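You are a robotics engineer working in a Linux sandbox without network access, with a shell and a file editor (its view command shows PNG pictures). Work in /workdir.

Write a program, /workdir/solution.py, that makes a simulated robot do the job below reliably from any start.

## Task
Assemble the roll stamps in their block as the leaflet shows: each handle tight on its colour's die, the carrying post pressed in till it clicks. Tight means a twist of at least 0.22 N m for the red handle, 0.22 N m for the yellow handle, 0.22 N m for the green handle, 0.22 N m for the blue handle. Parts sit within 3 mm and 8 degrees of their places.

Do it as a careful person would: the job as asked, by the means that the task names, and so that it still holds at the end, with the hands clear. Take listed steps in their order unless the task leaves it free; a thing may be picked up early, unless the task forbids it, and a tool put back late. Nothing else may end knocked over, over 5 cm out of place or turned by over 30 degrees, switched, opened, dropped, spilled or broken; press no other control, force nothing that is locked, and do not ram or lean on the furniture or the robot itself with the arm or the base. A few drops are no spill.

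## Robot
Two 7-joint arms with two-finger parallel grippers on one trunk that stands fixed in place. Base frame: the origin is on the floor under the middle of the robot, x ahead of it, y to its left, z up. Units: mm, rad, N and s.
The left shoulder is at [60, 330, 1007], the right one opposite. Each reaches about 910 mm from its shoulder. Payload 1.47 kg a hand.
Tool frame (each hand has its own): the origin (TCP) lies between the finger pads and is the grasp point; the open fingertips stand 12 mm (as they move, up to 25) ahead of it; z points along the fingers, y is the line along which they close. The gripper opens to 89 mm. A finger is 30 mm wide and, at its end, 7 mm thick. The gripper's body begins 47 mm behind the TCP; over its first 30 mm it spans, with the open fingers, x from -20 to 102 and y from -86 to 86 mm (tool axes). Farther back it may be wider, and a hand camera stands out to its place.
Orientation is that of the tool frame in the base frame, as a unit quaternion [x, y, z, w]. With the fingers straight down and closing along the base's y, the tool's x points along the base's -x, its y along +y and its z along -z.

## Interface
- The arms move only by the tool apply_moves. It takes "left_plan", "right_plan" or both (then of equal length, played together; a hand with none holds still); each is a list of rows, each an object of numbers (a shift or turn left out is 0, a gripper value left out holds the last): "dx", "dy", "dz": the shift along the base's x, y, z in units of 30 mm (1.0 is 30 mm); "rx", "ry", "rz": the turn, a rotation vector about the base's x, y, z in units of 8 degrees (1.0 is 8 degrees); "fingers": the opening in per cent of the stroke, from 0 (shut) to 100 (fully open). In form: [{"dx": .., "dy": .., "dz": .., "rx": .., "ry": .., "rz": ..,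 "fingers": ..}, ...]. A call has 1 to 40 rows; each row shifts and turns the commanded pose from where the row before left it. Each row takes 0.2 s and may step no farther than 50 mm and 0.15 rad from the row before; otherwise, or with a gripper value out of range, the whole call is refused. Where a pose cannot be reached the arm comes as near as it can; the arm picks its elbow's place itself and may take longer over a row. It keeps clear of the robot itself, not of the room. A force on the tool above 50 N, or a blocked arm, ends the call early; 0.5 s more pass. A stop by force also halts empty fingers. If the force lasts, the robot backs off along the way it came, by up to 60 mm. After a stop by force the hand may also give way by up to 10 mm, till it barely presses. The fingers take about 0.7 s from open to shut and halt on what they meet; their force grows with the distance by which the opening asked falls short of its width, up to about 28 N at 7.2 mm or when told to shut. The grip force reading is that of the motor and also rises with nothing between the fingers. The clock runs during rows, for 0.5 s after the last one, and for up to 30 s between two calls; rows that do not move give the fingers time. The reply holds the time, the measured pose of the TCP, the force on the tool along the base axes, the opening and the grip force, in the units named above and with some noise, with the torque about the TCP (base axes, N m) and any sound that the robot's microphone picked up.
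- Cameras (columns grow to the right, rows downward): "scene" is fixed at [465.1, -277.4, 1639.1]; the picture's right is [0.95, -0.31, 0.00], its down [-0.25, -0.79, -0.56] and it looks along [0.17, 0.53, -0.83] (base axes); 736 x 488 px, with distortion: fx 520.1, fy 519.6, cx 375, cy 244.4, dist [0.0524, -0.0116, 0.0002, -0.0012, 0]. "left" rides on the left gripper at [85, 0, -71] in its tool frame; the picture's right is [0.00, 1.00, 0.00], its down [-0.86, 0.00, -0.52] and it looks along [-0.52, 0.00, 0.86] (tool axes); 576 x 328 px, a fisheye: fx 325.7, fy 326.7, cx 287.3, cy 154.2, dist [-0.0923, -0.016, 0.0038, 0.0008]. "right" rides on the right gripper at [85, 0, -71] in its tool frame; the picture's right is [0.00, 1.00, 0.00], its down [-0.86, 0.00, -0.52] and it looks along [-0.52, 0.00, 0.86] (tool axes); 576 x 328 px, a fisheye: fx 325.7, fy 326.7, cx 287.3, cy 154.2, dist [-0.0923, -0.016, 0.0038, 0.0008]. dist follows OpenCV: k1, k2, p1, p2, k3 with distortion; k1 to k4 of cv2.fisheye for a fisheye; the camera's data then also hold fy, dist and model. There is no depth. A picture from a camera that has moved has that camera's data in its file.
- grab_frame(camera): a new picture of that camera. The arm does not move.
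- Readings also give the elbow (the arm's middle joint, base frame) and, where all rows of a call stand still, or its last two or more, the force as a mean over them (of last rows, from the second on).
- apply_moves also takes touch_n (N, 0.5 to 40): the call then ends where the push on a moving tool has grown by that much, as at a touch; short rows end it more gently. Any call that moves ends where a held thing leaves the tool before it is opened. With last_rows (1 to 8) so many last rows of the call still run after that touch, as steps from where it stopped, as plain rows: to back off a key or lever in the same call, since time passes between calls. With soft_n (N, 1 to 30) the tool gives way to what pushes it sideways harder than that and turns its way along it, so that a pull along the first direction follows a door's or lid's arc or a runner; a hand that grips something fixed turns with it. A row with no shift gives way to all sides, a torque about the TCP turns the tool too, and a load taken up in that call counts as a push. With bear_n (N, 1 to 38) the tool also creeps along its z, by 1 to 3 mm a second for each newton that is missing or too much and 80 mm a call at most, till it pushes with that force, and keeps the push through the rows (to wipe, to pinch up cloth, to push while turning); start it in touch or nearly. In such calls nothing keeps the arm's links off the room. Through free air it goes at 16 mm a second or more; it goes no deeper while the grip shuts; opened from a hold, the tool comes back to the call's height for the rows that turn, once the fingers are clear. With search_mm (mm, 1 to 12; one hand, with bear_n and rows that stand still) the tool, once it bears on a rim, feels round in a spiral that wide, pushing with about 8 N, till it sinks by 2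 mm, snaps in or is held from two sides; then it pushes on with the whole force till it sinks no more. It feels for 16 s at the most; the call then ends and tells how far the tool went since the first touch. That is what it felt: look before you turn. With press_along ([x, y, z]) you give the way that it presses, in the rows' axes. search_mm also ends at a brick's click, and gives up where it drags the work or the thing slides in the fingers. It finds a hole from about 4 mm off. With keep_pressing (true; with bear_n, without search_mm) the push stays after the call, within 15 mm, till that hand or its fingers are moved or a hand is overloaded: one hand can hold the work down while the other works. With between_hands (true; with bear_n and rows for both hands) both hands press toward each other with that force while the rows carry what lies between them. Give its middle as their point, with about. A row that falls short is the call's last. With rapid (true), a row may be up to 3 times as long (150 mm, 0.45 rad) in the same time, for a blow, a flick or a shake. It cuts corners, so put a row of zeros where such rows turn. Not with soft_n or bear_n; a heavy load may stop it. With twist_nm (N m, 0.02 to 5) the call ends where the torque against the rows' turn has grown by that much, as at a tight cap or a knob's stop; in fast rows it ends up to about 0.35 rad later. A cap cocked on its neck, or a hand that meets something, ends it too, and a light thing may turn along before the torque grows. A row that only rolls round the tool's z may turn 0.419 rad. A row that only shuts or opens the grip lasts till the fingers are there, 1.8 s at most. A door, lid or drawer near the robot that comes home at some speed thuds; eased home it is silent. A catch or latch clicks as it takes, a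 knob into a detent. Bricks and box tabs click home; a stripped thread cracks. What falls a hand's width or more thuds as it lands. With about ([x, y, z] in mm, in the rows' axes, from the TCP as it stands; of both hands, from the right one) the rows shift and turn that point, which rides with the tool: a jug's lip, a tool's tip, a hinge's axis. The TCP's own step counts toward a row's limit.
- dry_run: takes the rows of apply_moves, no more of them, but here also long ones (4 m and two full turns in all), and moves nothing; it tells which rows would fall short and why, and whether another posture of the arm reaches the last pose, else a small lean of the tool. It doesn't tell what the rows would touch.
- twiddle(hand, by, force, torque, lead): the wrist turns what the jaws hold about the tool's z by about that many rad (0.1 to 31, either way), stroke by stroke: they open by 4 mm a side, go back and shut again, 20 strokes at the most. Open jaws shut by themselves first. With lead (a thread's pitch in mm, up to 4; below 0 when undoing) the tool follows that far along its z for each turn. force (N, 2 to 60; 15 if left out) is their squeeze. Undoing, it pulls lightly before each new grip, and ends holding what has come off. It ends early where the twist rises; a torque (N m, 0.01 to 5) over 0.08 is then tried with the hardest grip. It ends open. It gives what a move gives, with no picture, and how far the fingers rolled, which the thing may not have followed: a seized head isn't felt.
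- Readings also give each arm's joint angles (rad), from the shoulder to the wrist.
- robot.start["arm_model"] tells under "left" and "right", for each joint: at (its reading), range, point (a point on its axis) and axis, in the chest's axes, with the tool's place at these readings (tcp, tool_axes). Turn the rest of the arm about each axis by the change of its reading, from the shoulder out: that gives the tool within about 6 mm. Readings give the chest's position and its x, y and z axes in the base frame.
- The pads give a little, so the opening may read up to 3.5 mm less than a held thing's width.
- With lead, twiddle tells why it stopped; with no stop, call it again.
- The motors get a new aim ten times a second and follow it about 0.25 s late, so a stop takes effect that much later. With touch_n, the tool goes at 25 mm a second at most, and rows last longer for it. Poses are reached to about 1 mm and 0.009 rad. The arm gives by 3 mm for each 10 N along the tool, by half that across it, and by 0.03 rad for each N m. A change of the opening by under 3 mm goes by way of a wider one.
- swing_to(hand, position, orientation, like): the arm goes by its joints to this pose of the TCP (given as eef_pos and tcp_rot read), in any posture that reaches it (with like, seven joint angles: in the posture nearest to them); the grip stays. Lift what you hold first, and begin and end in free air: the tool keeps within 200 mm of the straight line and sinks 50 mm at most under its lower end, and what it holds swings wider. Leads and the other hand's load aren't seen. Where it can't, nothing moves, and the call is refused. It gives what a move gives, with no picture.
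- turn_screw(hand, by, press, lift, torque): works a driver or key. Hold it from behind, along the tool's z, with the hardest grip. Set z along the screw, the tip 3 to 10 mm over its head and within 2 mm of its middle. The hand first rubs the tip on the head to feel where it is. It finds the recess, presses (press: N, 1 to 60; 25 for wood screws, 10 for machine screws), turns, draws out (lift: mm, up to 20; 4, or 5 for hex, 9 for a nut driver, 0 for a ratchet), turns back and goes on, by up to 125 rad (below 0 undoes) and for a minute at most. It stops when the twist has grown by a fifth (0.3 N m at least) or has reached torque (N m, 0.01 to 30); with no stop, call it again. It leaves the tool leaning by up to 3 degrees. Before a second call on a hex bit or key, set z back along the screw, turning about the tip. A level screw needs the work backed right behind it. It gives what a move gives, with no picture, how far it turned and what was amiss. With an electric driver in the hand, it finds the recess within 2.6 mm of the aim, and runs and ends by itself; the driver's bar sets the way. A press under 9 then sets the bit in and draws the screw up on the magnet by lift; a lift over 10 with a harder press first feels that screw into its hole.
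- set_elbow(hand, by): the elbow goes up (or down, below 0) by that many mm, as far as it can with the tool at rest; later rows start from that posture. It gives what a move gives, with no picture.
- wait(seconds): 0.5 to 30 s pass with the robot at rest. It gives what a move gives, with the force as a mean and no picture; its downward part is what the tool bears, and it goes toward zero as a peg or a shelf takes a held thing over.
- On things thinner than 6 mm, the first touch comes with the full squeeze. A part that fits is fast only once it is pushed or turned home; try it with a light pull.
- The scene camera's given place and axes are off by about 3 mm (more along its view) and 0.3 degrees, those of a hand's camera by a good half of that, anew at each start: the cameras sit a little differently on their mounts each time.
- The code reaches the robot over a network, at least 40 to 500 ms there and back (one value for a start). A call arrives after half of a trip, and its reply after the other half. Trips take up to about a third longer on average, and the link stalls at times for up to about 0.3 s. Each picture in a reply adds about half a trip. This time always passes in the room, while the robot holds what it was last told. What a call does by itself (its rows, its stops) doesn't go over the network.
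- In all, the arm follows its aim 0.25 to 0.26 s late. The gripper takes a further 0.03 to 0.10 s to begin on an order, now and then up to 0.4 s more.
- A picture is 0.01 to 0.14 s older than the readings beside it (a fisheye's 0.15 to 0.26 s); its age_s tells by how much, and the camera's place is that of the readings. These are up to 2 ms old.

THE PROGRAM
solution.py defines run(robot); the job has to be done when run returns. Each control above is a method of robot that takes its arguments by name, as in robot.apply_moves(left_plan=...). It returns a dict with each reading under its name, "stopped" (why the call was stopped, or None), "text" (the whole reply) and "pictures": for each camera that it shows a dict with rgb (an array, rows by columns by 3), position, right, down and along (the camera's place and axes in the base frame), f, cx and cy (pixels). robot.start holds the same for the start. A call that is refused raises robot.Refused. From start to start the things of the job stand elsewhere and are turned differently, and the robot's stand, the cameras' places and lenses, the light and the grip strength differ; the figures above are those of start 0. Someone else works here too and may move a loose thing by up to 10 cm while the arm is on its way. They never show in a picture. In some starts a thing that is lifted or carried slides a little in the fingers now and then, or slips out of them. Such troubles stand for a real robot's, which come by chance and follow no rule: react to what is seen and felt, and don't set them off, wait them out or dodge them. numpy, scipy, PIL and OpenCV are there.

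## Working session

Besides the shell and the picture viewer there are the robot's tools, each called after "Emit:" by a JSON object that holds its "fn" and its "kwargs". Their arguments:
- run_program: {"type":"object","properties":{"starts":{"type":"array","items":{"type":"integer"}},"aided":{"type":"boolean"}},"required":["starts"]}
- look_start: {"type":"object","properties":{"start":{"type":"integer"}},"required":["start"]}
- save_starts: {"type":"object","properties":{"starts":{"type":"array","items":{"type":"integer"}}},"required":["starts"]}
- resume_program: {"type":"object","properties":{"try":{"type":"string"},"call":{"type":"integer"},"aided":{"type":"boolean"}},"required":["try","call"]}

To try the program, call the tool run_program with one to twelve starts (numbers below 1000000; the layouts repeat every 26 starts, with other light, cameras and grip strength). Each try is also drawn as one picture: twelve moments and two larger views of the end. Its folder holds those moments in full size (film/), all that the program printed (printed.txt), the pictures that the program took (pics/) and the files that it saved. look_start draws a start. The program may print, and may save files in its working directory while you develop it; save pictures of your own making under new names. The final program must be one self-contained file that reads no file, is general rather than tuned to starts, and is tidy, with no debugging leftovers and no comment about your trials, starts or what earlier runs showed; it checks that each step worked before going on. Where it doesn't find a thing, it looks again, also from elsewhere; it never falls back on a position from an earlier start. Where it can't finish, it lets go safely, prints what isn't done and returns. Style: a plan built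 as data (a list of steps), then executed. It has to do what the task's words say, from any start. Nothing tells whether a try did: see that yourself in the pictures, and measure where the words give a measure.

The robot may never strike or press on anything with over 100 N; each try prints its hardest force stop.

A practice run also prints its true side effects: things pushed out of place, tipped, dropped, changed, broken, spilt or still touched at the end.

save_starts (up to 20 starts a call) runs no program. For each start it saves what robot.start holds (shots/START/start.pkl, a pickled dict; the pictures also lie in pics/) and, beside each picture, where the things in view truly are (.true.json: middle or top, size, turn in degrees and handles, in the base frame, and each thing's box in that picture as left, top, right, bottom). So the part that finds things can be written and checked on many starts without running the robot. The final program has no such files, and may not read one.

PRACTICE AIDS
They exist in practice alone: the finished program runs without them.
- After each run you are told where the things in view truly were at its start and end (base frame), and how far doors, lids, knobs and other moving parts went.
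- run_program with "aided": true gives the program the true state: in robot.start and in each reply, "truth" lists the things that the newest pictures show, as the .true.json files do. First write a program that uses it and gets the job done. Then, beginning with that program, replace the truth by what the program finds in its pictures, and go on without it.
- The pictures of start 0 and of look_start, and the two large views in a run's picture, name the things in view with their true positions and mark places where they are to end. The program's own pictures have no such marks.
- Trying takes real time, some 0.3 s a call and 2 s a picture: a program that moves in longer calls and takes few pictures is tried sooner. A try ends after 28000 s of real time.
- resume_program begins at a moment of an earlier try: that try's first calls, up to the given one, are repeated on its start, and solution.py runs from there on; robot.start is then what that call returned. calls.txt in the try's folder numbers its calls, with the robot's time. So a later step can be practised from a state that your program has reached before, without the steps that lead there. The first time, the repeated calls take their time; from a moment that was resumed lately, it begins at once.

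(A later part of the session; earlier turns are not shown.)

```bash
cd /workdir && cat src/d_plan.py
```

```text
# ---------------------------------------------------------------- parts, grasps and room to move

HOVER = 60.0        # from this far above its grasp a part is looked at
SPARE_OPENING, TIGHT_OPENING = 16.0, 7.0
ANY_LEAN = (*range(-170, -60, 10), *range(-60, 60, 5), *range(60, 181, 10))


@dataclass
class Faces:
    """Two opposite faces by which a part can be held."""
    yaw: float          # the fingers close along the part's y, turned by this
    width: float
    low: float          # the heights between which the pads may bear
    high: float
    offset: float = 0.0
    leans: tuple = ANY_LEAN
    cost: float = 0.0


@dataclass(eq=False)
class Part:
    name: str
    shape: Shape
    faces: list
    seat: np.ndarray    # where it belongs, in the block's frame
    depth: float        # how far it sinks from the mouth of its seat
    guided: float       # from this far above its seat it finds the rest of the way by itself
    rests: list         # the ways it can lie on a table, upright first
    easy_lean: float    # up to this lean of the fingers it can be well seen and guided
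    tip: float = 0.0    # set down with this tilt, it tips onto its foot by itself
    pose: np.ndarray = None
    sure: bool = False
    seated: bool = False
    last_seen: np.ndarray = None
    barred: set = field(default_factory=set)    # grasps that didn't work from where it lies

    @property
    def middle(self):
        return carried(self.pose, self.shape.middle)

    def lose(self):
        """Keeps no more of its pose than a place to look at first."""
        if self.pose is not None:
            self.last_seen, self.pose, self.sure = self.middle, None, False

    def resting(self, x, y, floor, attitude=np.eye(4)):
        """Its pose with this attitude, its middle at x, y and its lowest point on the floor."""
        middle, corners = carried(attitude, self.shape.middle), carried(attitude, self.shape.corners)
        return shift(x - middle[0], y - middle[1], floor - corners[:, 2].min()) @ attitude

    def alike(self):
        """The turns about its axis that leave the part looking the same."""
        return np.array([turn(Z, yaw) for yaw in np.arange(0, 360, 360 / (self.shape.symmetry or 24))])

    def aligned(self, pose, like):
        """The same placing as pose, turned about the part's axis to come nearest to like."""
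        relative = pose[:3, :3].T @ like[:3, :3]
        yaw = np.degrees(np.arctan2(relative[1, 0] - relative[0, 1], relative[0, 0] + relative[1, 1]))
        pitch = 360 / self.shape.symmetry if self.shape.symmetry else 1e-6
        return pose @ turn(Z, pitch * round(yaw / pitch))


def make_parts():
    parts, upright = [], np.eye(4)
    for colour, (x, sides, radius) in POCKETS.items():
        flat = radius * np.cos(np.pi / sides)
        far = radius if sides % 2 else flat
        faces = [Faces(yaw, flat + far, low, DIE_TOP, (far - flat) / 2, leans) for yaw in (0, 180)[:1 + sides % 2]
                 for low, leans in [(14.5, range(-30, 31, 5)), (3, ANY_LEAN)]]
        faces += [Faces(yaw, 2 * STUD_RADIUS, DIE_TOP + 3, STUD_TOP, 0, (45, 50), 10) for yaw in range(0, 360 // sides, 12)]
        on_stud = 180 - np.degrees(np.arctan2(STUD_TOP - DIE_TOP, flat - STUD_RADIUS))
        top = POCKET_FLOOR + DIE_TOP
        parts += [Part(f'{colour} die', DIES[colour], faces, shift(x, 0, POCKET_FLOOR), 12, 9,
                       [upright, turn(X, 90), turn(X, on_stud)], 15, 45),
                  Part(f'{colour} ferrule', FERRULE, [Faces(0, 25, 2, FERRULE_TOP)], shift(x, 0, top), 19, 14,
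                       [upright, turn(Y, 90)], 20, 45),
                  Part(f'{colour} handle', HANDLES[colour], [Faces(0, 34, 42, 52)], shift(x, 0, top + 15), 4, 2,
                       [upright, turn(Y, 84)], 15)]
    bar = [Faces(0, 54, 111, 123), Faces(90, 16, 111, 123)]
    return parts + [Part('post', POST, bar, shift(0, 0, POCKET_FLOOR) @ turn(Z, 90), 12, 4, [upright, turn(Y, 89)], 20)]


@dataclass(eq=False)
class Grasp:
    key: tuple          # the yaw and width of the faces, and the lean
    tool: np.ndarray    # the tool's pose in the part's frame
    width: float
    opening: float
    cost: float


def grasp_at(faces, lean, depth, aside=0.0):
    """The tool with the middle of the faces depth behind its tips, aside towards their lower corner."""
    return (shift(0, faces.offset, (faces.low + faces.high) / 2) @ pointing(faces.yaw, lean)
            @ shift(aside * np.sign(lean), 0, depth - fingertip(faces.width)))


def grasps_of(part, spare):
    """The ways to hold a part, with the fingers opening by spare more than its width."""
    grasps, upright = [], part.pose[2, 2] > 0.95
    for faces in part.faces:
        for lean, aside in product(faces.leans, (0, 5, 10)):
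            if (aside and not 0 < abs(lean) < 60) or (upright and abs(lean) > 60):
                continue
            slant = np.radians(min(abs(lean), 60))
            shallow = ((faces.high - faces.low) / 2 - (PAD_HALF_WIDTH - aside) * np.sin(slant)) / np.cos(slant)
            for depth in (shallow, 7, 12, 17) if abs(lean) < 90 else (7, 12):
                tool = grasp_at(faces, lean, depth, aside)
                x, _, z = carried(inverse(tool), box([0], [0], np.linspace(faces.low, faces.high, 40))).T
                behind = fingertip(faces.width) - z
                overlap = (faces.high - faces.low) * np.mean((abs(x) < PAD_HALF_WIDTH) & (behind > 0) & (behind < PAD_LENGTH))
                body, skin = gripper_boxes(faces.width)[:3], carried(inverse(tool), part.shape.skin)[:, None]
                if overlap > 4.5 and not np.all((skin > body[:, 0] - 4) & (skin < body[:, 1] + 4), 2).any():
                    cost = (faces.cost + 0.5 * max(0, 9 - overlap) + 0.008 * aside ** 2 + 0.05 * abs(depth - 14)
                            + (min(abs(lean), 50) / 50) ** 2)
                    grasps.append(Grasp((faces.yaw, faces.width, lean), tool, faces.width, min(STROKE, faces.width + spare), cost))
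    return grasps


class Room:
    """The height of everything on the table, for keeping the hands clear of it."""

    CELL, CORNER, SIZE = 2.0, np.array([300, -500]), (500, 650)

    def __init__(self, solids):
        heights = np.full(self.SIZE, TABLE, np.float32)
        for solid, pose in solids:
            corners = self.cells(carried(pose, solid.corners))
            (i, j), (k, m) = corners.min(0), corners.max(0) + 1
            cells = box(range(i, k), range(j, m), [0])[:, :2] * self.CELL + self.CORNER
            normals = solid.planes[:, :3] @ pose[:3, :3].T
            rise = normals[:, 2] + 1e-9
            levels = (normals @ pose[:3, 3] - solid.planes[:, 3] - cells @ normals[:, :2].T) / rise
            top, bottom = levels[:, rise > 0].min(1), levels[:, rise < 0].max(1)
            heights[i:k, j:m] = np.maximum(heights[i:k, j:m], np.where(top > bottom, top, 0).reshape(k - i, m - j))
        self.tight, self.easy, self.wide = (
            cv2.dilate(heights, cv2.getStructuringElement(cv2.MORPH_ELLIPSE, (size, size))) for size in (5, 9, 17))

    def cells(self, points):
        return np.rint((points[..., :2] - self.CORNER) / self.CELL).astype(int).clip(0, np.array(self.SIZE) - 1)

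    def clearances(self, side, tools, points, *maps):
        """How high above each map the arm and these points of the tool stay, for each pose."""
        points = np.hstack([points @ tools[:, :3, :3].transpose(0, 2, 1) + tools[:, None, :3, 3], forearm_points(side, tools)])
        cells = self.cells(points)
        return [(points[..., 2] - heights[cells[..., 0], cells[..., 1]]).min(1) for heights in maps]

    def costs(self, side, tools, openings, rise=HOVER, least=1.5):
        """How awkward each pose of the tool is; infinite where it is out of reach or hits something."""
        spare, bend = np.minimum(arm_state(side, tools)[1:], arm_state(side, raised(tools, rise))[1:])
        wrist, lean = abs(wrist_turn(side, tools)), np.degrees(np.arccos(-tools[:, 2, 2].clip(-1, 1)))
        costs = 25 / np.maximum(spare, 1) + (wrist / 120) ** 2 + (lean / 45) ** 2 + 12 * abs(tools[:, 2, 1])
        costs[(spare < 3) | (bend < 0.13) | (wrist > 160) | (lean > 80) | (abs(tools[:, 2, 1]) > 0.55)] = np.inf
        possible = np.isfinite(costs)
        if possible.any():
            tight, easy = self.clearances(side, tools[possible], gripper_points(*openings), self.tight, self.easy)
            costs[possible] += np.where(tight < least, np.inf, 1.5 * (easy < least) + 0.3 * (tight < least + 1))
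        return costs


def options(room, part, pose, grasps):
    """For each hand and grasp: the cost of holding the part at this pose, and the best tool pose."""
    costs, tools = [], []
    for side in SHOULDERS:
        poses = pose @ part.alike() @ np.array([grasp.tool for grasp in grasps])[:, None]
        table = np.empty(poses.shape[:2])
        for openings in {(grasp.width, grasp.opening) for grasp in grasps}:
            which = np.array([grasp.width == openings[0] for grasp in grasps])
            table[which] = room.costs(side, poses[which].reshape(-1, 4, 4), openings).reshape(which.sum(), -1)
        costs += [table.min(1) + [grasp.cost / 2 for grasp in grasps]]
        tools += [poses[np.arange(len(grasps)), table.argmin(1)]]
    return np.concatenate(costs), np.concatenate(tools)


def free_spots(room, part, count):
    """Places in front of the robot where the part can be put down, the roomiest first."""
    gaps = cv2.distanceTransform((room.tight == TABLE).astype(np.uint8), cv2.DIST_L2, 5) * room.CELL
    spots = box(np.arange(570, 700, 10), np.arange(-190, 520, 10), [TABLE])
    gap = np.minimum(gaps[tuple(room.cells(spots).T)], 75) - 0.02 * abs(spots[:, 0] - 610)
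    chosen = []
    for index in np.argsort(-gap):
        if gap[index] > 36 and all(np.linalg.norm(spots[index] - other) > 70 for other in chosen):
            chosen.append(spots[index])
    return sorted(chosen, key=lambda spot: abs(spot[1] - 0.6 * part.pose[1, 3]))[:count]


@dataclass
class Transfer:
    side: str
    grasp: Grasp
    pick: np.ndarray        # the tool's pose at the part
    place: np.ndarray       # the part's pose where it is let go
    ending: str             # 'seat', 'rest', or 'tip' where the part then tips onto its foot


def plan_transfer(room, part, seat, seating_side, spare):
    """The first move on the easiest way to the seat, which may lead over rests on the table; or None."""
    grasps = grasps_of(part, spare)
    choices = list(product(SHOULDERS, grasps))
    (first, picks), (last, seats) = (options(room, part, pose, grasps) for pose in (part.pose, seat))
    first[[(side, grasp.key) in part.barred for side, grasp in choices]] = np.inf
    last += [(max(0, abs(grasp.key[2]) - part.easy_lean) / 5) ** 2 if side == seating_side else np.inf
             for side, grasp in choices]
    never = np.full(len(choices), np.inf)
    stops = [(first, never, None, None), (never, last, seats, 'seat')]      # costs to take and to put

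    def easiest(bound):
        taking, putting = (np.array([stop[k] for stop in stops]) for k in (0, 1))
        totals, previous = dijkstra((putting[:, None] + taking).min(2) + 4, indices=1, return_predecessors=True)
        if totals[0] < bound:
            _, costs, tools, ending = stops[previous[0]]
            best = (first + costs).argmin()
            side, grasp = choices[best]
            return Transfer(side, grasp, picks[best], tools[best] @ inverse(grasp.tool), ending)

    if np.isinf(first).all() or easiest(10):
        return easiest(10)
    spots = free_spots(room, part, 5)
    for yaw, spot in product(np.arange(0, 360 / len(part.alike()), 30), spots):
        costs, tools = options(room, part, part.resting(*spot, turn(Z, yaw)), grasps)
        stops.append((costs, costs, tools, 'rest'))
    if part.pose[2, 2] > 0.95 or easiest(22):
        return easiest(np.inf)
    lying = min(part.rests[1:], key=lambda rest: abs(rest[2, 2] - part.pose[2, 2]))
    for (spot, standing), yaw in product(zip(spots[:2], stops[2:4]), range(0, 360, 45)):
        costs, tools = options(room, part, part.resting(*spot, turn(Z, yaw) @ lying), grasps)
        stops.append((costs, costs, tools, 'rest'))
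        if part.tip:
            stops.append((standing[0] + 1, *options(room, part, part.resting(*spot, turn(Z, yaw) @ turn(Y, part.tip)), grasps), 'tip'))
    return easiest(np.inf)


def longest_turn(room, side, pose, tool, openings):
    """Holding a round part at pose by tool: where the longest clockwise turn starts, and its length."""
    yaws = np.arange(135, -136, -5) - wrist_turn(side, pose @ tool)
    free = np.isfinite(room.costs(side, np.array([pose @ turn(Z, yaw) @ tool for yaw in yaws]), openings, 25, 4))
    runs = [run for run in np.split(yaws, np.flatnonzero(np.diff(free)) + 1)[int(not free[0])::2]]
    run = max(runs, key=len, default=[0])
    return run[0], run[0] - run[-1]


def viewpoints(room, side, target, stations):
    """For each (distances, yaws) within reach: the easiest pose from which the hand's camera sees the target."""
    sight, radial, found = turn(Y, 6 - CAMERA_TILT)[:3, 2], heading(target - SHOULDERS[side]), []
    for distances, yaws in stations:
        for distance in distances:
            tools = np.array([shift(*target) @ pointing(radial + yaw, lean) @ shift(*-(CAMERA + distance * sight))
                              for yaw, lean in product(yaws, range(-10, 71, 10))])
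            costs = room.costs(side, tools, [STROKE], rise=20, least=25) + (1 + tools[:, 2, 2])
            if np.isfinite(costs.min()):
                found.append(tools[costs.argmin()])
                break
    return found
```

```bash
cd /workdir && cat src/f_job.py
```

```text
# ---------------------------------------------------------------- the job

PARKED = {side: shift(500, 1.3 * shoulder[1], 1060) @ pointing(0, 0) for side, shoulder in SHOULDERS.items()}
SURVEY = [('right', 600, -80, 0, 32), ('right', 780, -60, 0, 42),      # hand, x, y, yaw, lean
          ('left', 600, 460, 0, 32), ('left', 790, 450, 0, 42), ('left', 790, 200, 0, 42), ('left', 610, 200, 0, 35)]
SECOND_SURVEY = [('left', 620, 90, -30, 25), ('left', 740, 260, -10, 30), ('left', 640, 350, 40, 20),
                 ('left', 740, 500, 20, 30), ('right', 720, -40, 25, 30), ('right', 620, -190, -20, 25)]
CALIBRATION = [([210], [130, 110, 90]), ([200], [70, 50]), ([290], [0]),        # distances, yaws to choose from
               ([170], [0]), ([200], [-70, -50]), ([210], [-130, -110, -90])]
CLOSE_LOOKS = [([200, 260, 320], yaws) for yaws in ([70, 55, 40], [0], [-70, -55, -40])]
SURVEY_HEIGHT = 985.0
TRAVEL_GAP = 22.0
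PITCH, THREAD_LENGTH = 1.3, 5.0
TRIES = 8
SNUG, TIGHT = 0.1, (0.30, 0.27, 0.245)     # N m; the highest that the pads can pass on is used


def note(*words):
    pass


class Job:
    def __init__(self, robot):
        self.robot = robot
        self.hands = {side: Hand(robot, side) for side in SHOULDERS}
        self.parts = {part.name: part for part in make_parts()}
        self.block = self.leaflet = self.stand = None
        self.main = None            # the hand that works at the block
        self.busy = None            # the hand that is out over the table
        self.block_doubted = self.block_confirmed = False

    @property
    def loose(self):
        return [part for part in self.parts.values() if not part.seated]

    @property
    def seated(self):
        return [part for part in self.parts.values() if part.seated]

    def solids(self, parts):
        """(solid, pose) for the fixed things and for these parts, as far as they are known."""
        things = [(BLOCK, self.block), (LEAFLET, self.leaflet), (STAND, self.stand)]
        things += [(part.shape, part.pose) for part in parts]
        return [(solid, pose) for shape, pose in things if pose is not None for solid in shape.solids]

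    def room(self, without=None):
        return Room(self.solids(part for part in self.parts.values() if part is not without))

    def assembly(self):
        """The shape of the block with what is seated in it."""
        return Shape(BLOCK.solids + [solid.placed(inverse(self.block) @ part.pose)
                                     for part in self.seated for solid in part.shape.solids], marks=BLOCK.marks)

    # ------------------------------------------------------------ moving about

    def use(self, side):
        """The hand of that side, once the other one is out of its way."""
        if self.busy is not self.hands[side]:
            self.clear_hands()
        self.busy = self.hands[side]
        return self.busy

    def travel(self, hand, goal, opening=None):
        """Goes to the goal, up and over whatever stands in the way."""
        points = gripper_points(hand.width, opening or hand.width)
        if hand.part:
            points = np.vstack([points, carried(hand.hold, hand.part.shape.skin)])
        room = self.room(without=hand.part)
        way = np.array([hand.aim, *between(hand.side, hand.aim, goal, 10, 4)])
        lack = TRAVEL_GAP - room.clearances(hand.side, way, points, room.wide)[0]
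        level = (way[:, 2, 3] + lack).max()
        via = [raised(pose, max(0, level - pose[2, 3])) for pose in (hand.aim, goal)] if lack.max() > 0 else []
        hand.go(goal, opening, via=via)

    def look_from(self, side, tool):
        hand = self.use(side)
        self.travel(hand, tool, STROKE)
        return hand.look()

    # ------------------------------------------------------------ seeing where things are

    def find_block(self, views):
        rough = find_pattern(views, BLOCK_PATTERN, TABLE + BLOCK_TOP, np.arange(0, 180, 3))
        poses = [rough, rough @ turn(Z, 180)]
        if self.block is not None:
            poses = [min(poses, key=lambda pose: angle(pose[:3, 0], self.block[:3, 0]))]
        shape = self.assembly()
        for view in views:
            view.known = []
        score, pose = max((best_match(views, shape, [pose], 8) for pose in poses), key=lambda result: result[0])
        note('block', score, pose)
        if score > DOUBTFUL:
            self.move_block(pose)
            self.block_confirmed, self.block_doubted = self.block_doubted, False
        return score > DOUBTFUL

    def find_leaflet(self, views):
        if self.leaflet is None:
            self.account_for(views)
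            score, pose = best_match(views, LEAFLET, [find_pattern(views, LEAFLET_PATTERN, TABLE, span(50, 2.5))], 12)
            note('leaflet', score, pose)
            self.leaflet = pose if score > DOUBTFUL else None
        return self.leaflet is not None

    def move_block(self, pose):
        for part in self.seated:
            part.pose = pose @ inverse(self.block) @ part.pose
        self.block = pose

    def measure_block(self, view):
        """Measures the block anew from close by."""
        score, pose = match(view, self.assembly(), [self.block], 3)
        note('measure block', score, inverse(self.block) @ pose)
        if score > DOUBTFUL:
            self.move_block(pose)
        elif not self.block_confirmed:
            self.block_doubted = True
            raise Trouble('the block is not where it was')

    def account_for(self, views, but=None):
        """Tells the views what in them is known already."""
        for view in views:
            view.known = self.solids(part for part in self.parts.values() if part.sure and part is not but)

    def explained(self, point, eye, gap):
        """Whether the point lies on or behind the leaflet or a part that has a pose."""
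        things = [(LEAFLET, self.leaflet)] + [(part.shape, part.pose) for part in self.parts.values() if part.pose is not None]
        return any(np.linalg.norm(carried(pose, shape.skin) - point, axis=1).min() < gap
                   or not shape.unhidden(carried(inverse(pose), point[None]), carried(inverse(pose), eye))[0]
                   for shape, pose in things)

    def assign(self, views):
        """Gives each missing part the pose of its best sighting."""
        self.account_for(views)
        kinds = {part.shape: part for part in self.loose if part.pose is None}.values()
        found = [sighting for view in views for sighting in sightings(view, kinds, self.block)]
        for score, shape, pose, eye in sorted(found, key=lambda sighting: -sighting[0]):
            part = next((part for part in self.loose if part.shape is shape and part.pose is None), None)
            if part and not self.explained(carried(pose, shape.middle), eye, 0.3 * np.ptp(shape.corners[:, 0]) + 6):
                part.pose, part.sure = pose, score > SURE and pose[2, 2] == 1 and part.last_seen is None
                if shape is POST and part.sure:
                    self.stand, part.pose = pose, raised(pose, STAND_FLOOR)
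                note('assigned', part.name, score, pose)

    def locate(self, part, places):
        """Looks at one place after the other from several sides, till the part shows in whatever attitude."""
        for place in places:
            stations = {side: viewpoints(self.room(), side, place, CLOSE_LOOKS) for side in SHOULDERS}
            side = max(SHOULDERS, key=lambda side: (len(stations[side]), self.hands[side] is self.main))
            if not stations[side]:
                continue
            views = [self.look_from(side, tool) for tool in stations[side]]
            self.account_for(views)
            score, pose = best_fit(views, part, place, self.block)
            note('locate', part.name, place, side, len(views), score, pose)
            if score > LIKELY:
                part.pose, part.sure = pose, True
                if part.last_seen is None or np.linalg.norm(part.middle - part.last_seen) > 8:
                    part.barred = set()
                seat = part.aligned(self.block @ part.seat, pose)
                if apart(pose, seat) < 2.5 and angle(pose[:3, 0], seat[:3, 0]) + angle(pose[:3, 2], Z) < 8:
                    part.pose, part.seated = seat, True
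                return
        part.pose = None

    def find_parts(self, views):
        """Finds the loose parts that are not known to be anywhere. Returns whether all were found."""
        for part in self.loose:
            self.account_for(views, but=part)
            if part.sure and not any(match(view, part.shape, [part.pose], 3)[0] > LIKELY
                                     for view in views if view.sees(part.middle[None])[0]):
                part.lose()
        self.assign(views)
        for part in self.loose:
            if not part.sure:
                self.account_for(views)
                places = [point for point in crossings(views, part.shape.colour) if not self.explained(point, point + Z, 15)]
                places = [None if part.pose is None else part.middle, *places[:2], part.last_seen]
                self.locate(part, [place for place in places if place is not None])
        return all(part.sure for part in self.loose)

    def sight(self, hand, part, reach):
        """Measures from close by where the part lies. Returns the view."""
        view, poses = hand.look(), [twisted(part.pose, np.r_[0, 0, 0, 0, 0, yaw], part.middle) for yaw in (0, -6, 6)]
        score, seen = match(view, part.shape, poses, reach)
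        note('sight', part.name, score, inverse(part.pose) @ part.aligned(seen, part.pose))
        if score < LIKELY - 0.04:
            raise Trouble(f'the {part.name} is not where it was seen')
        part.pose = part.aligned(seen, part.pose)
        return view

    def check_hold(self, hand, view):
        """Measures how the part sits in the fingers. Returns whether it has slid."""
        shape, pose = hand.part.shape, hand.tool @ hand.seeming
        pads = carried(hand.tool, fingertip(hand.width) * Z - 8 * Z)
        slides = np.array([np.r_[-Z, 0, 0, 0], np.r_[np.cross(hand.tool[:3, 1], carried(pose, shape.middle) - pads) * np.pi / 180, hand.tool[:3, 1]]])
        tries = [twisted(pose, np.array([down, pitch]) @ slides, carried(pose, shape.middle))
                 for down, pitch in product(np.arange(-1, 9, 0.7), span(10, 1.5))]
        seen = refine([view], shape, max(tries, key=lambda pose: view.edge_scores(shape, pose, np.zeros((1, 3)))[0]), slides)
        expected = match(view, shape, [pose], 0.3, np.c_[hand.tool[:3, :2].T, np.zeros((2, 3))])
        score, before = view.score(shape, seen), max(view.score(shape, pose), expected[0] * (apart(expected[1], pose) < 0.7))
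        change = np.linalg.norm(carried(seen, shape.corners) - carried(pose, shape.corners), axis=1).max()
        note('hold', hand.part.name, before, score, change, inverse(pose) @ seen)
        if max(score, before) < DOUBTFUL:
            raise Trouble(f'the {hand.part.name} does not show in the fingers')
        slid = change > 1.5 and score > before + 0.1
        if slid:
            hand.hold = inverse(hand.tool) @ seen @ inverse(hand.seeming) @ hand.hold
            hand.seeming = inverse(hand.tool) @ seen
        return slid

    def check_seated(self, hand, part):
        """Looks whether the part that was just let go sits in its place."""
        score, seen = match(hand.look(self.solids(self.seated)), part.shape, [part.pose], 1.5)
        note('seated', part.name, score, inverse(part.pose) @ part.aligned(seen, part.pose))
        if score < LIKELY - 0.08 or apart(seen, part.pose) > 2.5:
            part.lose()
            raise Trouble(f'the {part.name} does not sit in its place')
        part.seated, self.block_confirmed = True, False

    # ------------------------------------------------------------ taking and putting

    def pick(self, hand, part, transfer):
        grasp = transfer.grasp
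        part.pose = transfer.pick @ inverse(grasp.tool)
        try:
            self.travel(hand, raised(transfer.pick, HOVER), grasp.opening)
            self.sight(hand, part, 8)
            hand.go(raised(part.pose @ grasp.tool, 24), step=15)
            self.sight(hand, part, 4)
            if hand.lower(part.pose @ grasp.tool, 6) > 2.5 and hand.reply['stopped']:
                raise Trouble(f'the fingers met something on their way to the {part.name}')
            hand.set_fingers(0)
            if abs(hand.width - grasp.width + 1) > 3.5:
                raise Trouble(f'the fingers did not get hold of the {part.name}')
            view = self.sight(hand, part, 4)
        except Trouble:
            part.lose()
            part.barred.add((hand.side, grasp.key))
            hand.set_fingers(grasp.opening)
            raise
        hand.part, hand.hold = part, inverse(hand.tool) @ part.pose
        hand.seeming = inverse(hand.tool) @ refine([view], part.shape, part.pose, np.eye(6)[[0, 1, 2, 5]])
        note('picked', part.name, hand.width, hand.hold, inverse(hand.hold) @ hand.seeming)

    def release(self, hand, opening):
        hand.set_fingers(opening)
        hand.part = None
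        hand.rise(45)

    def bring_over(self, hand, place, gap):
        """Carries the held part to gap above the place and makes sure how it is held. Returns the view."""
        room = self.room(without=hand.part)
        for first in (True, False, False):
            goal = place @ inverse(hand.hold)
            if np.isinf(room.costs(hand.side, goal[None], [hand.width, hand.width + 8], gap, -3.5)[0]):
                raise Trouble(f'the {hand.part.name} sits badly in the fingers')
            if first and apart(hand.aim, goal) > gap + 6:
                self.travel(hand, raised(goal, gap + 15))
            hand.go(raised(goal, gap), step=10)
            view = hand.look()
            if not self.check_hold(hand, view):
                break
        view.blinds += [(solid, hand.tool @ hand.hold) for solid in hand.part.shape.solids]
        return view

    def put_down(self, hand, transfer):
        part = hand.part
        self.bring_over(hand, transfer.place, 12)
        hand.lower(raised(transfer.place @ inverse(hand.hold), -4), 2.5)
        part.pose, part.barred = transfer.place, set()
        self.release(hand, transfer.grasp.opening)
        if transfer.ending == 'tip':
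            part.sure = False
            self.locate(part, [part.middle])

    def peck(self, hand, goal, depth):
        """Lifts the held part off the rim and tries the likeliest spots around, till it sinks."""
        spots = box(span(3, 0.3), span(3, 0.3), [0])
        chances = np.exp(-(spots ** 2).sum(1) / 3)
        for _ in range(10):
            landed = ((hand.tool - goal) @ hand.hold)[:3, 3] * [1, 1, 0]
            chances *= 1 - 0.9 * np.exp(-((spots - landed) ** 2).sum(1))
            aim = shift(*spots[chances.argmax()]) @ goal
            hand.follow([raised(hand.aim, 4), raised(aim, depth + 4), raised(aim, depth + 4)])
            if hand.lower(raised(aim, -2), 4) < depth + 0.5:
                return

    def insert(self, hand, part, place):
        """Lowers the held part into or onto its seat. Returns whether it sank in; it is still held."""
        for _ in range(4):
            view = self.bring_over(hand, part.aligned(self.block @ part.seat, place), part.depth + 7)
            self.measure_block(view)
            if part.shape is POST:
                note('foot', inverse(hand.tool @ hand.hold) @ post_as_seen(view, hand.tool @ hand.hold))
                hand.hold = hand.seeming = inverse(hand.tool) @ post_as_seen(view, hand.tool @ hand.hold)
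            part.pose = part.aligned(self.block @ part.seat, place)
            goal = part.pose @ inverse(hand.hold)
            hand.go(raised(goal, part.depth + 6), step=10)
            left = hand.lower(raised(goal, -2), 4) - 2
            note('lowered', part.name, left, hand.force, inverse(goal) @ hand.tool)
            if left > part.depth - 2:
                if part.shape is POST:
                    self.peck(hand, goal, part.depth)
                elif self.check_hold(hand, hand.look()):
                    continue
                else:
                    hand.bear_down([hand.aim] * 5, 8, search_mm=4)
            if 1.5 < hand.tool[2, 3] - goal[2, 3] < part.depth - 1:
                hand.lower(raised(goal, -3), 10)
            note('sunk', hand.tool[2, 3] - goal[2, 3], inverse(goal) @ hand.tool)
            if hand.tool[2, 3] - goal[2, 3] < part.guided:
                return True
        return False

    def fetch(self, part):
        """Takes the part up for its seat, by way of the table where one grasp won't do."""
        for _ in range(6):
            if part.pose is None:
                raise Trouble(f'the {part.name} was not found')
            room, seat = self.room(without=part), self.block @ part.seat
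            transfer = (plan_transfer(room, part, seat, self.main.side, SPARE_OPENING)
                        or plan_transfer(room, part, seat, self.main.side, TIGHT_OPENING))
            if transfer is None:
                part.lose()
                part.barred = set()
                raise Trouble(f'there is no way to take the {part.name}')
            note('plan', part.name, transfer.side, transfer.grasp.key, transfer.ending, transfer.pick, transfer.place)
            hand = self.use(transfer.side)
            self.pick(hand, part, transfer)
            if transfer.ending == 'seat':
                return transfer.place
            self.put_down(hand, transfer)
        raise Trouble(f'the {part.name} could not be brought to the block')

    def put_aside(self, hand):
        """Sets the held part down on a free spot, tilted as it is now."""
        part, room = hand.part, self.room(without=hand.part)
        part.pose = hand.tool @ hand.hold
        places = np.array([part.resting(*spot, turn(Z, yaw) @ part.pose)
                           for spot, yaw in product(free_spots(room, part, 6), range(0, 360, 20))])
        costs = room.costs(hand.side, places @ inverse(hand.hold), [hand.width, hand.width + SPARE_OPENING], least=-2)
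        part.pose = places[costs.argmin()]
        self.travel(hand, raised(part.pose @ inverse(hand.hold), 25))
        hand.lower(raised(hand.aim, -32), 2.5)
        self.release(hand, hand.width + SPARE_OPENING)
        part.sure = False
        self.locate(part, [part.middle])

    # ------------------------------------------------------------ the steps

    def get_ready(self):
        for hand in self.hands.values():
            hand.swing(PARKED[hand.side])

    def survey(self):
        """Finds the block, the leaflet and the loose parts, from more places if need be."""
        views = []
        for stations in (SURVEY, SECOND_SURVEY):
            views += [self.look_from(side, shift(x, y, SURVEY_HEIGHT) @ pointing(yaw, lean)) for side, x, y, yaw, lean in stations]
            in_sight = self.find_block(views) and self.find_leaflet(views)
            if in_sight and self.find_parts(views):
                return
        if not in_sight:
            raise Trouble('the block or the leaflet was not found')

    def calibrate_camera(self):
        """Looks at the block from several sides to learn how the working hand's camera sits."""
        self.main = self.hands[min(SHOULDERS, key=lambda side: np.linalg.norm(self.block[:3, 3] - SHOULDERS[side]))]
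        stations = viewpoints(self.room(), self.main.side, carried(self.block, BLOCK_TOP * Z), CALIBRATION)
        views = [self.look_from(self.main.side, tool) for tool in stations]
        block, correction = calibrate(views, best_match(views, BLOCK, [self.block], 10)[1])
        note('calibrated', len(views), [view.score(BLOCK, block) for view in views], block, correction)
        if len(views) < 3 or min(view.score(BLOCK, block) for view in views) < LIKELY:
            self.block_doubted = True
            raise Trouble('the block could not be measured')
        self.block, self.main.mount = block, self.main.mount @ correction

    def place_part(self, name):
        part, hand = self.parts[name], self.main
        if part.seated:
            return
        place = self.fetch(part)
        hand.clicked = False
        if not self.insert(hand, part, place):
            raise Trouble(f'the {name} did not go into its seat')
        self.release(hand, hand.width + 12)
        self.check_seated(hand, part)

    def start_handle(self, name):
        """Sets the handle on its stud and turns it, pressing lightly, till the thread has taken."""
        part, hand = self.parts[name], self.main
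        if part.seated:
            return
        place = self.fetch(part)
        start, length = longest_turn(self.room(without=part), hand.side, place, inverse(hand.hold), [hand.width, hand.width + 12])
        spare = max(0, length - 140) / 2
        self.insert(hand, part, place @ turn(Z, start - spare))
        pose = hand.aim @ hand.hold
        hand.bear_down([pose @ turn(Z, -yaw) @ inverse(hand.hold) for yaw in np.arange(0, length - 2 * spare + 1, 6)], 5)
        note('started', length, inverse(part.pose) @ hand.tool @ hand.hold, hand.force)
        self.release(hand, hand.width + 12)
        self.check_seated(hand, part)

    def tighten_handle(self, name):
        """Turns the handle stroke by stroke till it is snug, then up to the twist asked for."""
        part, hand = self.parts[name], self.use(self.main.side)
        faces, opening = part.faces[0], part.faces[0].width + 11
        room, pose = self.room(without=part), raised(self.block @ part.seat, -THREAD_LENGTH / 2)
        tools = [grasp_at(faces, lean, fingertip(faces.width)) for lean in range(0, 46, 5)]
        strokes = [(tool, *longest_turn(room, hand.side, raised(pose, -2), tool, [faces.width, opening])) for tool in tools]
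        tool, start, length = max(strokes, key=lambda stroke: min(stroke[2], 200) - angle(stroke[0][:3, 2], -Z))
        note('stroke', name, angle(tool[:3, 2], -Z), start, length)
        if length < 30:
            raise Trouble(f'there is no room to turn the {name}')

        def at(yaw, sunk=0.0):
            return raised(pose, -sunk) @ turn(Z, start - yaw) @ tool

        def stroke(most, step, twist):
            """One grip and turn, and back with open fingers. Returns whether the twist was reached."""
            hand.set_fingers(0)
            note('grip', hand.width, hand.force, hand.reply[f'{hand.side}_gripper_force'], inverse(hand.aim) @ hand.tool)
            if abs(hand.width - faces.width) > 4:
                self.release(hand, opening)
                raise Trouble(f'the fingers did not get hold of the {name}')
            stopped = hand.follow([at(yaw, PITCH * yaw / 360) for yaw in np.arange(step, most + 1, step)], twist_nm=twist)
            turned = (yaw_of(at(0)) - yaw_of(hand.tool) + 20) % 360 - 20
            note('turned', turned, twist, stopped and stopped[:60], hand.force, hand.torque)
            hand.set_fingers(opening)
            hand.follow([at(yaw) for yaw in np.linspace(turned, 0, 2 + int(abs(turned) / 8))])
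            return bool(stopped)

        self.travel(hand, raised(at(0), 45), opening)
        hand.go(at(0), step=10)
        snug = any(stroke(length, 8, SNUG) for _ in range(int(2 * 360 * THREAD_LENGTH / PITCH / length)))
        tight = snug and any(stroke(min(length, 44), 2, twist) for twist in TIGHT)
        hand.rise(45)
        if not tight:
            raise Trouble(f'the {name} did not come tight')
        part.pose = raised(self.block @ part.seat, -THREAD_LENGTH)

    def press_post(self, name):
        """Presses on the post's bar with the shut fingers, unless it has clicked already."""
        part, hand = self.parts[name], self.use(self.main.side)
        if not hand.clicked:
            top = carried(part.pose, part.shape.corners[:, 2].max() * Z)
            tools = np.array([shift(*top) @ pointing(heading(part.pose[:3, 0]) + yaw, lean) @ shift(z=-fingertip(0))
                              for yaw, lean in product(range(0, 360, 90), range(0, 21, 5))])
            tool = tools[self.room(without=part).costs(hand.side, tools, [0], 25).argmin()]
            self.travel(hand, raised(tool, 25), 0)
            hand.set_fingers(0)
            hand.lower(raised(tool, -3), 4)
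            hand.bear_down([hand.aim] * 12, 20)
            note('pressed', hand.clicked, inverse(tool) @ hand.tool)
            hand.rise(30)
        if not hand.clicked:
            raise Trouble('the post did not click')

    def clear_hands(self):
        hand = self.busy
        if hand:
            self.travel(hand, PARKED[hand.side])
            hand.swing(PARKED[hand.side])
            self.busy = None

    # ------------------------------------------------------------ when a step goes wrong

    def free_hand(self, trouble):
        """Lifts the working hand clear and sets down what it still holds."""
        hand = self.busy
        if hand:
            hand.relax()
            if hand.part and (isinstance(trouble, Slip) or hand.width < 2):
                hand.part.pose = hand.part.resting(*hand.tool[:2, 3], TABLE)
                hand.part.lose()
                hand.part = None
            hand.rise(40)
            if hand.turned_over:
                hand.rise(SURVEY_HEIGHT - hand.tool[2, 3])
                hand.swing(hand.aim)
            if hand.part:
                self.put_aside(hand)

    def attempt(self, action, *arguments):
        """Does a step, looking around anew after a mishap. Returns the trouble that it could not get past."""
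        trouble = None
        for _ in range(TRIES):
            try:
                note('STEP', action, *arguments)
                if trouble:
                    self.free_hand(trouble)
                    if self.main and (self.block_doubted or not all(part.sure for part in self.loose)):
                        self.survey()
                getattr(self, action)(*arguments)
                return None
            except (Trouble, self.robot.Refused) as error:
                note('TROUBLE', error)
                trouble = error
        return trouble

    def give_up(self, trouble):
        with suppress(Trouble, self.robot.Refused):
            self.free_hand(trouble)
        with suppress(Trouble, self.robot.Refused):
            self.clear_hands()


PLAN = ([('get_ready',), ('survey',), ('calibrate_camera',)]
        + [('place_part', f'{colour} die') for colour in COLOURS]
        + [('place_part', f'{colour} ferrule') for colour in COLOURS]
        + [(action, f'{colour} handle') for colour in COLOURS for action in ('start_handle', 'tighten_handle')]
        + [('place_part', 'post'), ('press_post', 'post'), ('clear_hands',)])


def run(robot):
    job = Job(robot)
    for number, step in enumerate(PLAN):
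        trouble = job.attempt(*step)
        if trouble:
            job.give_up(trouble)
            undone = dict.fromkeys(name for _, *names in PLAN[number:] for name in names)
            print(f'Stopped, as {trouble}. Not fitted: {", ".join(undone) or "nothing"}.')
            return
    print('All four stamps are assembled and the post has clicked.')
```

```bash
cd /workdir && cat src/b_vision.py src/e_find.py
```

```text
# ---------------------------------------------------------------- vision

UPRIGHT_MOVES = np.eye(6)[[0, 1, 5]]    # what is free for a thing that rests on a level surface
WOOD = np.array([0.8, 0.63, 0.38])


class View:
    """A picture with its camera, its colours and its edges."""

    def __init__(self, picture, camera, blinds=()):
        """camera is the camera's pose; blinds are (solid, pose) that stand in the way."""
        self.camera = camera
        self.fisheye = picture['model'] == 'fisheye'
        self.lens = np.array([[picture['f'], 0, picture['cx']], [0, picture['fy'], picture['cy']], [0, 0, 1]])
        self.dist = np.array(picture['dist'], float)
        self.blinds = list(blinds)
        self.known = []     # (solid, pose) of the things in it that need no finding
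        self.rgb = cv2.GaussianBlur(np.asarray(picture['rgb'], np.float32), (0, 0), 0.7)
        self.size = np.array(self.rgb.shape[1::-1])
        self.colours = self.classify()
        red, green, blue = np.log(self.rgb + 6).transpose(2, 0, 1)
        self.support = self.edge_support(np.dstack([np.log(self.rgb.mean(2) + 15), 2 * (red - green), green - blue]))

    @property
    def eye(self):
        return self.camera[:3, 3]

    def classify(self):
        """Masks of the parts' colours, with the picture balanced on the wood of the table."""
        spots = self.project(box(np.arange(480, 1000, 6), np.arange(-300, 600, 6), [TABLE]))
        u, v = spots[self.framed(spots)].astype(int).T
        samples = self.rgb[v, u]
        wood = samples[(samples[:, 0] > 1.1 * samples[:, 1]) & (samples[:, 1] > 1.28 * samples[:, 2])]
        balance = WOOD / np.median(wood, axis=0) if len(wood) > 10 else 1 / 255
        hue, saturation, value = cv2.split(cv2.cvtColor((self.rgb * balance).astype(np.float32), cv2.COLOR_RGB2HSV))
        tinted = (saturation > 0.2) & (value > 0.09)
        return {'red': tinted & ((hue < 17) | (hue > 340)) & (saturation > 0.3),
                'brown': tinted & (hue > 17) & (hue < 29) & (value < 0.62) & (saturation > 0.3),
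                'yellow': tinted & (hue > 27) & (hue < 65) & (saturation + 0.03 * (hue - 35) > 0.65),
                'green': tinted & (hue > 70) & (hue < 160),
                'blue': (saturation > 0.1) & (value > 0.09) & (hue > 185) & (hue < 245),
                'white': (saturation < 0.27) & (value > 0.5),
                'dark': (saturation < 0.35) & (value < 0.47)}

    @staticmethod
    def edge_support(tones):
        """For eight directions, how surely each pixel lies on an edge across that direction."""
        gu, gv = (cv2.Sobel(tones, cv2.CV_32F, *order, scale=1 / 8) for order in ((1, 0), (0, 1)))
        uu, uv, vv = (cv2.GaussianBlur((p * q).sum(2), (0, 0), 0.6) for p, q in ((gu, gu), (gu, gv), (gv, gv)))
        energy = uu + vv
        energy = energy + 0.02 ** 2 + 0.25 * cv2.dilate(energy, np.ones((5, 5)))
        return np.array([1.25 * np.maximum(0, (uu - vv) * np.cos(a) + 2 * uv * np.sin(a)) / energy
                         for a in np.arange(8, dtype=np.float32) * np.float32(np.pi / 4)])

    def project(self, points):
        x, y, z = np.moveaxis((points - self.eye) @ self.camera[:3, :3], -1, 0)
        k = self.dist
        if self.fisheye:
            r = np.hypot(x, y) + 1e-9
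            t = np.arctan2(r, z).clip(0, 1.3)
            scale = t * np.polyval([k[3], k[2], k[1], k[0], 1], t * t) / r
            u, v = x * scale, y * scale
        else:
            x, y = (x / np.maximum(z, 1)).clip(-1.5, 1.5), (y / np.maximum(z, 1)).clip(-1.5, 1.5)
            r2 = x * x + y * y
            scale = np.polyval([k[4], k[1], k[0], 1], r2)
            u = x * scale + 2 * k[2] * x * y + k[3] * (r2 + 2 * x * x)
            v = y * scale + 2 * k[3] * x * y + k[2] * (r2 + 2 * y * y)
        return np.stack([u, v], -1) * self.lens.diagonal()[:2] + self.lens[:2, 2]

    def ground(self, pixel, height):
        """The point at this height that the pixel shows."""
        undistort = cv2.fisheye.undistortPoints if self.fisheye else cv2.undistortPoints
        ray = self.camera[:3, :3] @ np.append(undistort(np.array([[pixel]], float), self.lens, self.dist), 1)
        return self.eye + ray * (height - self.eye[2]) / min(ray[2], -1e-3)

    def framed(self, pixels):
        return np.all((pixels > 4) & (pixels < self.size - 5), axis=-1)

    def sees(self, points):
        seen = self.framed(self.project(points))
        for solid, pose in self.blinds + self.known:
            seen &= ~solid.hides((points - pose[:3, 3]) @ pose[:3, :3], (self.eye - pose[:3, 3]) @ pose[:3, :3])
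        return seen

    def pixel_size(self, point):
        return np.linalg.norm(point - self.eye) / self.lens[0, 0]

    def blobs(self, colour):
        """The middle (pixel) and area of each patch of a colour that no known thing accounts for."""
        mask = cv2.morphologyEx(self.colours[colour].astype(np.uint8), cv2.MORPH_CLOSE, np.ones((3, 3)))
        for solid, pose in self.known:
            if solid.colour == colour:
                hull = cv2.convexHull(np.rint(self.project(carried(pose, solid.corners))).astype(np.int32))
                cv2.polylines(cv2.fillConvexPoly(mask, hull, 0), [hull], True, 0, 5)
        found = []
        for contour in cv2.findContours(mask, cv2.RETR_LIST, cv2.CHAIN_APPROX_SIMPLE)[0]:
            moments = cv2.moments(cv2.convexHull(contour))
            if moments['m00'] > 12 and cv2.contourArea(contour, True) < 0:
                found.append((np.array([moments['m10'], moments['m01']]) / moments['m00'], moments['m00']))
        return found

    def outline(self, shape, pose):
        """The shape's edges in view: points, their normals and lengths in pixels, share in view."""
        points, pieces = shape.outline(carried(inverse(pose), self.eye))
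        points, pieces = carried(pose, points), pieces @ pose[:3, :3].T
        seen = self.sees(points)
        points, pieces = points[seen], pieces[seen]
        along = self.project(points + pieces / 2) - self.project(points - pieces / 2)
        return points, unit(along[:, ::-1] * [1, -1]), np.linalg.norm(along, axis=1), seen.mean()

    def edge_scores(self, shape, pose, offsets):
        """For each shift of the pose, the share of the shape's edges that the picture shows."""
        points, normals, lengths, _ = self.outline(shape, pose)
        every = 1 + len(points) // 150
        points, normals, lengths = points[::every], normals[::every], lengths[::every]
        u, v = np.moveaxis(np.rint(self.project(points + offsets[:, None])).clip(0, self.size - 1).astype(int), -1, 0)
        return self.support[np.rint(heading(normals) / 22.5).astype(int) % 8, v, u] @ lengths / (lengths.sum() + 5)

    def colour_share(self, shape, pose):
        """The share of the shape's coloured faces that has the right colour in the picture."""
        right, eye = [], carried(inverse(pose), self.eye)
        for solid in shape.solids:
            if solid.colour:
                skin, centre = solid.skin[shape.unhidden(solid.skin, eye)], solid.corners.mean(0)
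                points = carried(pose, centre + 0.8 * (skin - centre))
                u, v = np.rint(self.project(points[self.sees(points)])).astype(int).T
                right += list(self.colours[solid.colour][v, u])
        return np.mean(right) if right else 0.0

    def score(self, shape, pose):
        """How well the picture bears out this pose, from 0 to 1."""
        edges = self.edge_scores(shape, pose, np.zeros((1, 3)))[0]
        _, _, lengths, share = self.outline(shape, pose)
        return edges * min(1, self.colour_share(shape, pose) / 0.4) * min(1, max(share / 0.45, lengths.sum() / 300))

    def edge_misses(self, shape, pose, blur):
        """For points on the shape's edges: the way to the picture's nearest edge (pixels), the
        weight of that finding, and how the edge moves in the picture for a shift of the point."""
        points, normals, lengths, _ = self.outline(shape, pose)
        if not len(points):
            return points, lengths, lengths, points
        pixels, steps = self.project(points), np.arange(-6, 6.1, 0.5)
        line = (pixels[:, None] + normals[:, None] * steps[:, None]).astype(np.float32)
        profile = cv2.remap(self.rgb, line, None, cv2.INTER_CUBIC, borderMode=cv2.BORDER_REPLICATE)
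        slope = np.linalg.norm(profile[:, 2:] - profile[:, :-2], axis=2)
        before, peak, after = slope[:, :-2], slope[:, 1:-1], slope[:, 2:]
        misses = steps[2:-2] + 0.25 * (after - before) / np.maximum(2 * peak - before - after, 1e-6)
        weights = (peak >= np.maximum(before, after)) * peak ** 2 / (peak ** 2 + 8 ** 2) / (1 + (misses / blur) ** 2) ** 2
        best = np.arange(len(points)), weights.argmax(1)
        rates = np.stack([((self.project(points + 0.1 * axis) - pixels) * normals).sum(1) / 0.1 for axis in (X, Y, Z)], 1)
        return points, misses[best].clip(-6, 6), weights[best] * np.minimum(lengths, 6) / 6, rates


def twist_rates(points, rates, centre):
    return np.hstack([rates, np.cross(points - centre, rates) * np.pi / 180])


def weighted_solution(rates, misses, weights, damping):
    return np.linalg.solve((rates.T * weights) @ rates + np.diag(damping), (rates.T * weights) @ misses)


def refine(views, shape, pose, moves):
    """Pulls the shape's edges onto the pictures' edges, by the twists in moves only."""
    for blur in (3, 2, 1.5, 1, 1, 0.7):
        points, misses, weights, rates = map(np.concatenate, zip(*[view.edge_misses(shape, pose, blur) for view in views]))
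        centre = carried(pose, shape.middle)
        step = weighted_solution(twist_rates(points, rates, centre) @ moves.T, misses, weights, [0.05] * len(moves))
        pose = twisted(pose, step @ moves, centre)
    return pose


def match(view, shape, poses, reach, moves=UPRIGHT_MOVES, step=2.0):
    """The best pose near any of poses, shifted by up to reach along the first two moves."""
    steps = span(reach, step * view.pixel_size(poses[0][:3, 3]))
    offsets = np.array(list(product(steps, steps))) @ moves[:2, :3]
    scores = np.array([view.edge_scores(shape, pose, offsets) for pose in poses])
    results = []
    for index in np.argsort(-scores.max(1))[:2]:
        pose = refine([view], shape, shift(*offsets[scores[index].argmax()]) @ poses[index], moves)
        results.append((view.score(shape, pose), pose))
    return max(results, key=lambda result: result[0])


def calibrate(views, block):
    """Fits the block's pose and the camera's seat on the hand to views from several sides."""
    given, seat = [view.camera for view in views], np.zeros(6)
    stiffness = np.array([0, 0, 0, 0.3, 0.3, 0.3, 30, 30, 30])
    for blur in (3, 3, 2, 2, 1.5, 1, 1, 0.7, 0.7):
        rows = []
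        for view in views:
            points, misses, weights, rates = view.edge_misses(BLOCK, block, blur)
            of_camera = -twist_rates(points, rates, view.eye) @ np.kron(np.eye(2), view.camera[:3, :3])
            rows.append((np.hstack([twist_rates(points, rates, block[:3, 3]) @ UPRIGHT_MOVES.T, of_camera]), misses, weights))
        rows.append((np.eye(9), np.r_[0, 0, 0, -seat], stiffness))
        step = weighted_solution(*map(np.concatenate, zip(*rows)), [0.05] * 9)
        block, seat = twisted(block, step[:3] @ UPRIGHT_MOVES, block[:3, 3]), seat + step[3:]
        mount = twisted(np.eye(4), seat, np.zeros(3))
        for view, camera in zip(views, given):
            view.camera = camera @ mount
    return block, mount



def post_as_seen(view, pose):
    """The pose of the post, swung about its bar so that its foot is where the picture's brass ends."""
    bar, facing = carried(pose, POST.middle), np.sign(carried(inverse(pose), view.eye)[0])
    poses = [twisted(pose, np.r_[0, 0, 0, pitch * pose[:3, 1]], bar) for pitch in span(10, 0.2)]
    feet = view.project(np.array([carried(pose, box([6 * facing], span(3, 1), [0])) for pose in poses]))
    brass = cv2.remap(view.rgb[..., 0] - view.rgb[..., 2], feet.astype(np.float32), None, cv2.INTER_LINEAR).mean(1)
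    return poses[2 + abs(brass[4:] - brass[:-4]).argmax()]


# ---------------------------------------------------------------- finding things

DOUBTFUL, LIKELY, SURE, PLAIN = 0.35, 0.5, 0.62, 0.75    # scores of a pose in a picture
WORK_AREA = np.array([[470, -340, TABLE], [1020, 640, TABLE + 140]])

# Patches (x from, x to, y from, y to) that are white (1) or not white (-1) around a thing.
BLOCK_PATTERN = ([((-188, 188, -60, 60), -1), ((-168, 168, -43, 43), 1)]
                 + [((x - 20, x + 20, -20, 20), -1) for x, _, _ in POCKETS.values()])
LEAFLET_PATTERN = [((-25, 30, -245, 245), -1), ((0, 60, -210, 210), 1)]


def find_pattern(views, pattern, height, yaws):
    """The pose on the table at which the pattern best fits what is white at this height."""
    cell = 4.0
    xs, ys = np.arange(400, 1250, cell), np.arange(-450, 750, cell)
    points, white, looks = box(xs, ys, [height]), 0, 1e-6
    for view in views:
        seen = view.sees(points)
        u, v = np.rint(view.project(points)).clip(0, view.size - 1).astype(int).T
        white, looks = white + seen * (2.0 * view.colours['white'][v, u] - 1), looks + seen
    white = (white / looks).reshape(len(xs), len(ys)).astype(np.float32)
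    around, best = span(260, cell), (-np.inf, None)
    for yaw in yaws:
        x, y, _ = carried(turn(Z, -yaw), box(around, around, [0])).T
        kernel = np.zeros(len(x), np.float32)
        for (x0, x1, y0, y1), value in pattern:
            kernel[(x > x0) & (x < x1) & (y > y0) & (y < y1)] = value
        fit = cv2.filter2D(white, -1, kernel.reshape(len(around), -1), borderType=cv2.BORDER_CONSTANT)
        i, j = np.unravel_index(fit.argmax(), fit.shape)
        if fit[i, j] > best[0]:
            best = fit[i, j], shift(xs[i], ys[j], TABLE) @ turn(Z, yaw)
    return best[1]


def best_match(views, shape, poses, reach):
    """The score and pose of a large thing, from the view that shows the most of it."""
    view = max(views, key=lambda view: view.outline(shape, poses[0])[2].sum())
    return match(view, shape, [pose @ turn(Z, yaw) for pose in poses for yaw in span(3, 1)], reach)


def within_work_area(point):
    return np.all((WORK_AREA[0] < point) & (point < WORK_AREA[1]))


def match_blob(view, part, pixel, area, floor, rest):
    """The score and pose of the part, if it made this patch of colour while resting that way."""
    x, y, _ = point = view.ground(pixel, carried(part.resting(0, 0, floor, rest), part.shape.middle)[2])
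    if not within_work_area(point):
        return 0, None
    yaws = np.arange(0, 360 / (part.shape.symmetry or 360), 8) if rest[2, 2] == 1 else np.arange(0, 360, 12)
    poses = [part.resting(x, y, floor, turn(Z, yaw) @ rest) for yaw in yaws]
    outline = view.project(carried(poses[0], part.shape.solids[0].corners)).astype(np.float32)
    if not 0.25 < area / (cv2.contourArea(cv2.convexHull(outline)) + 1) < 1.9:
        return 0, None
    return match(view, part.shape, poses, 7)


def sightings(view, kinds, block):
    """(score, shape, pose, eye) for each way in which one of these parts explains a patch of colour."""
    found = []
    for colour in {part.shape.colour for part in kinds}:
        for pixel, area in view.blobs(colour):
            floors = [TABLE]
            if np.all(abs(carried(inverse(block), view.ground(pixel, TABLE + BLOCK_TOP + 12))[:2]) < (178, 53)):
                floors += [TABLE + BLOCK_TOP]
            best = 0
            for rest, part, floor in product(range(3), kinds, floors):
                if part.shape.colour == colour and rest < len(part.rests) and not (rest and best > PLAIN):
                    score, pose = match_blob(view, part, pixel, area, floor, part.rests[rest])
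                    best = max(best, score)
                    if score > LIKELY:
                        found.append((score - 0.04 * bool(rest), part.shape, pose, view.eye))
    return found


def crossings(views, colour):
    """Points where the sight lines to patches of a colour meet, those that most views agree on first."""
    lines = [(view.eye, unit(view.ground(pixel, TABLE) - view.eye)) for view in views for pixel, _ in view.blobs(colour)]
    points = []
    for (a, u), (b, v) in combinations(lines, 2):
        if angle(u, v) > 10 and np.linalg.norm(a - b) > 1:
            s, t = np.linalg.lstsq(np.c_[u, -v], b - a, rcond=None)[0]
            point = (a + s * u + b + t * v) / 2
            if np.linalg.norm(a + s * u - point) < 5 and within_work_area(point):
                points.append(point)
    points, found = np.array(points), []
    while len(points):
        close = np.linalg.norm(points[:, None] - points, axis=2) < 15
        group = close[close.sum(1).argmax()]
        found.append(np.median(points[group], axis=0))
        points = points[~group]
    return found


def agreement(views, shape, pose):
    """How well several views bear out a pose; the better views count for more."""
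    return np.average(sorted(view.score(shape, pose) for view in views), weights=np.arange(len(views)) + 1)


def any_attitudes(views, shape, point):
    """Rough poses, of whatever attitude, for a shape with its middle near the point."""
    rolls, across, around = np.arange(0, 360 / (shape.symmetry or 360), 15), span(6, 1.5), box(*[span(6, 1.5)] * 3)
    poses = [shift(*point) @ turn(Z, yaw) @ turn(Y, tilt) @ turn(Z, roll - yaw) @ shift(*-shape.middle)
             for tilt, roll in product(range(0, 166, 15), rolls)
             for yaw in np.arange(0, 360, 15 / max(np.sin(np.radians(tilt)), 0.04))]
    poses = [pose for pose in poses if carried(pose, shape.corners)[:, 2].min() > TABLE - 9]
    scores = [sum(view.edge_scores(shape, pose, box(across, across, [0]) @ view.camera[:3, :3].T).max()
                  for view in views) for pose in poses]
    return [shift(*around[sum(view.edge_scores(shape, poses[index], around) for view in views).argmax()]) @ poses[index]
            for index in np.argsort(scores)[-8:]]


def best_fit(views, part, near, block):
    """The score and pose of the part in close views from several sides; a level rest is preferred."""
    shape = part.shape
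    level = [block @ part.seat] + [sighting[2] for view in views for sighting in sightings(view, [part], block)]
    level = [refine(views, shape, pose, UPRIGHT_MOVES) for pose in level]
    points = sorted(crossings(views, shape.colour), key=lambda point: np.linalg.norm(point - near))[:1]
    free = [refine(views, shape, refine(views, shape, pose, np.eye(6)), np.eye(6))
            for pose in level + [pose for point in points for pose in any_attitudes(views, shape, point)]]
    fits = [(agreement(views, shape, pose) - margin, pose) for poses, margin in [(level, 0), (free, 0.07)] for pose in poses]
    return max(fits, key=lambda fit: fit[0])
```

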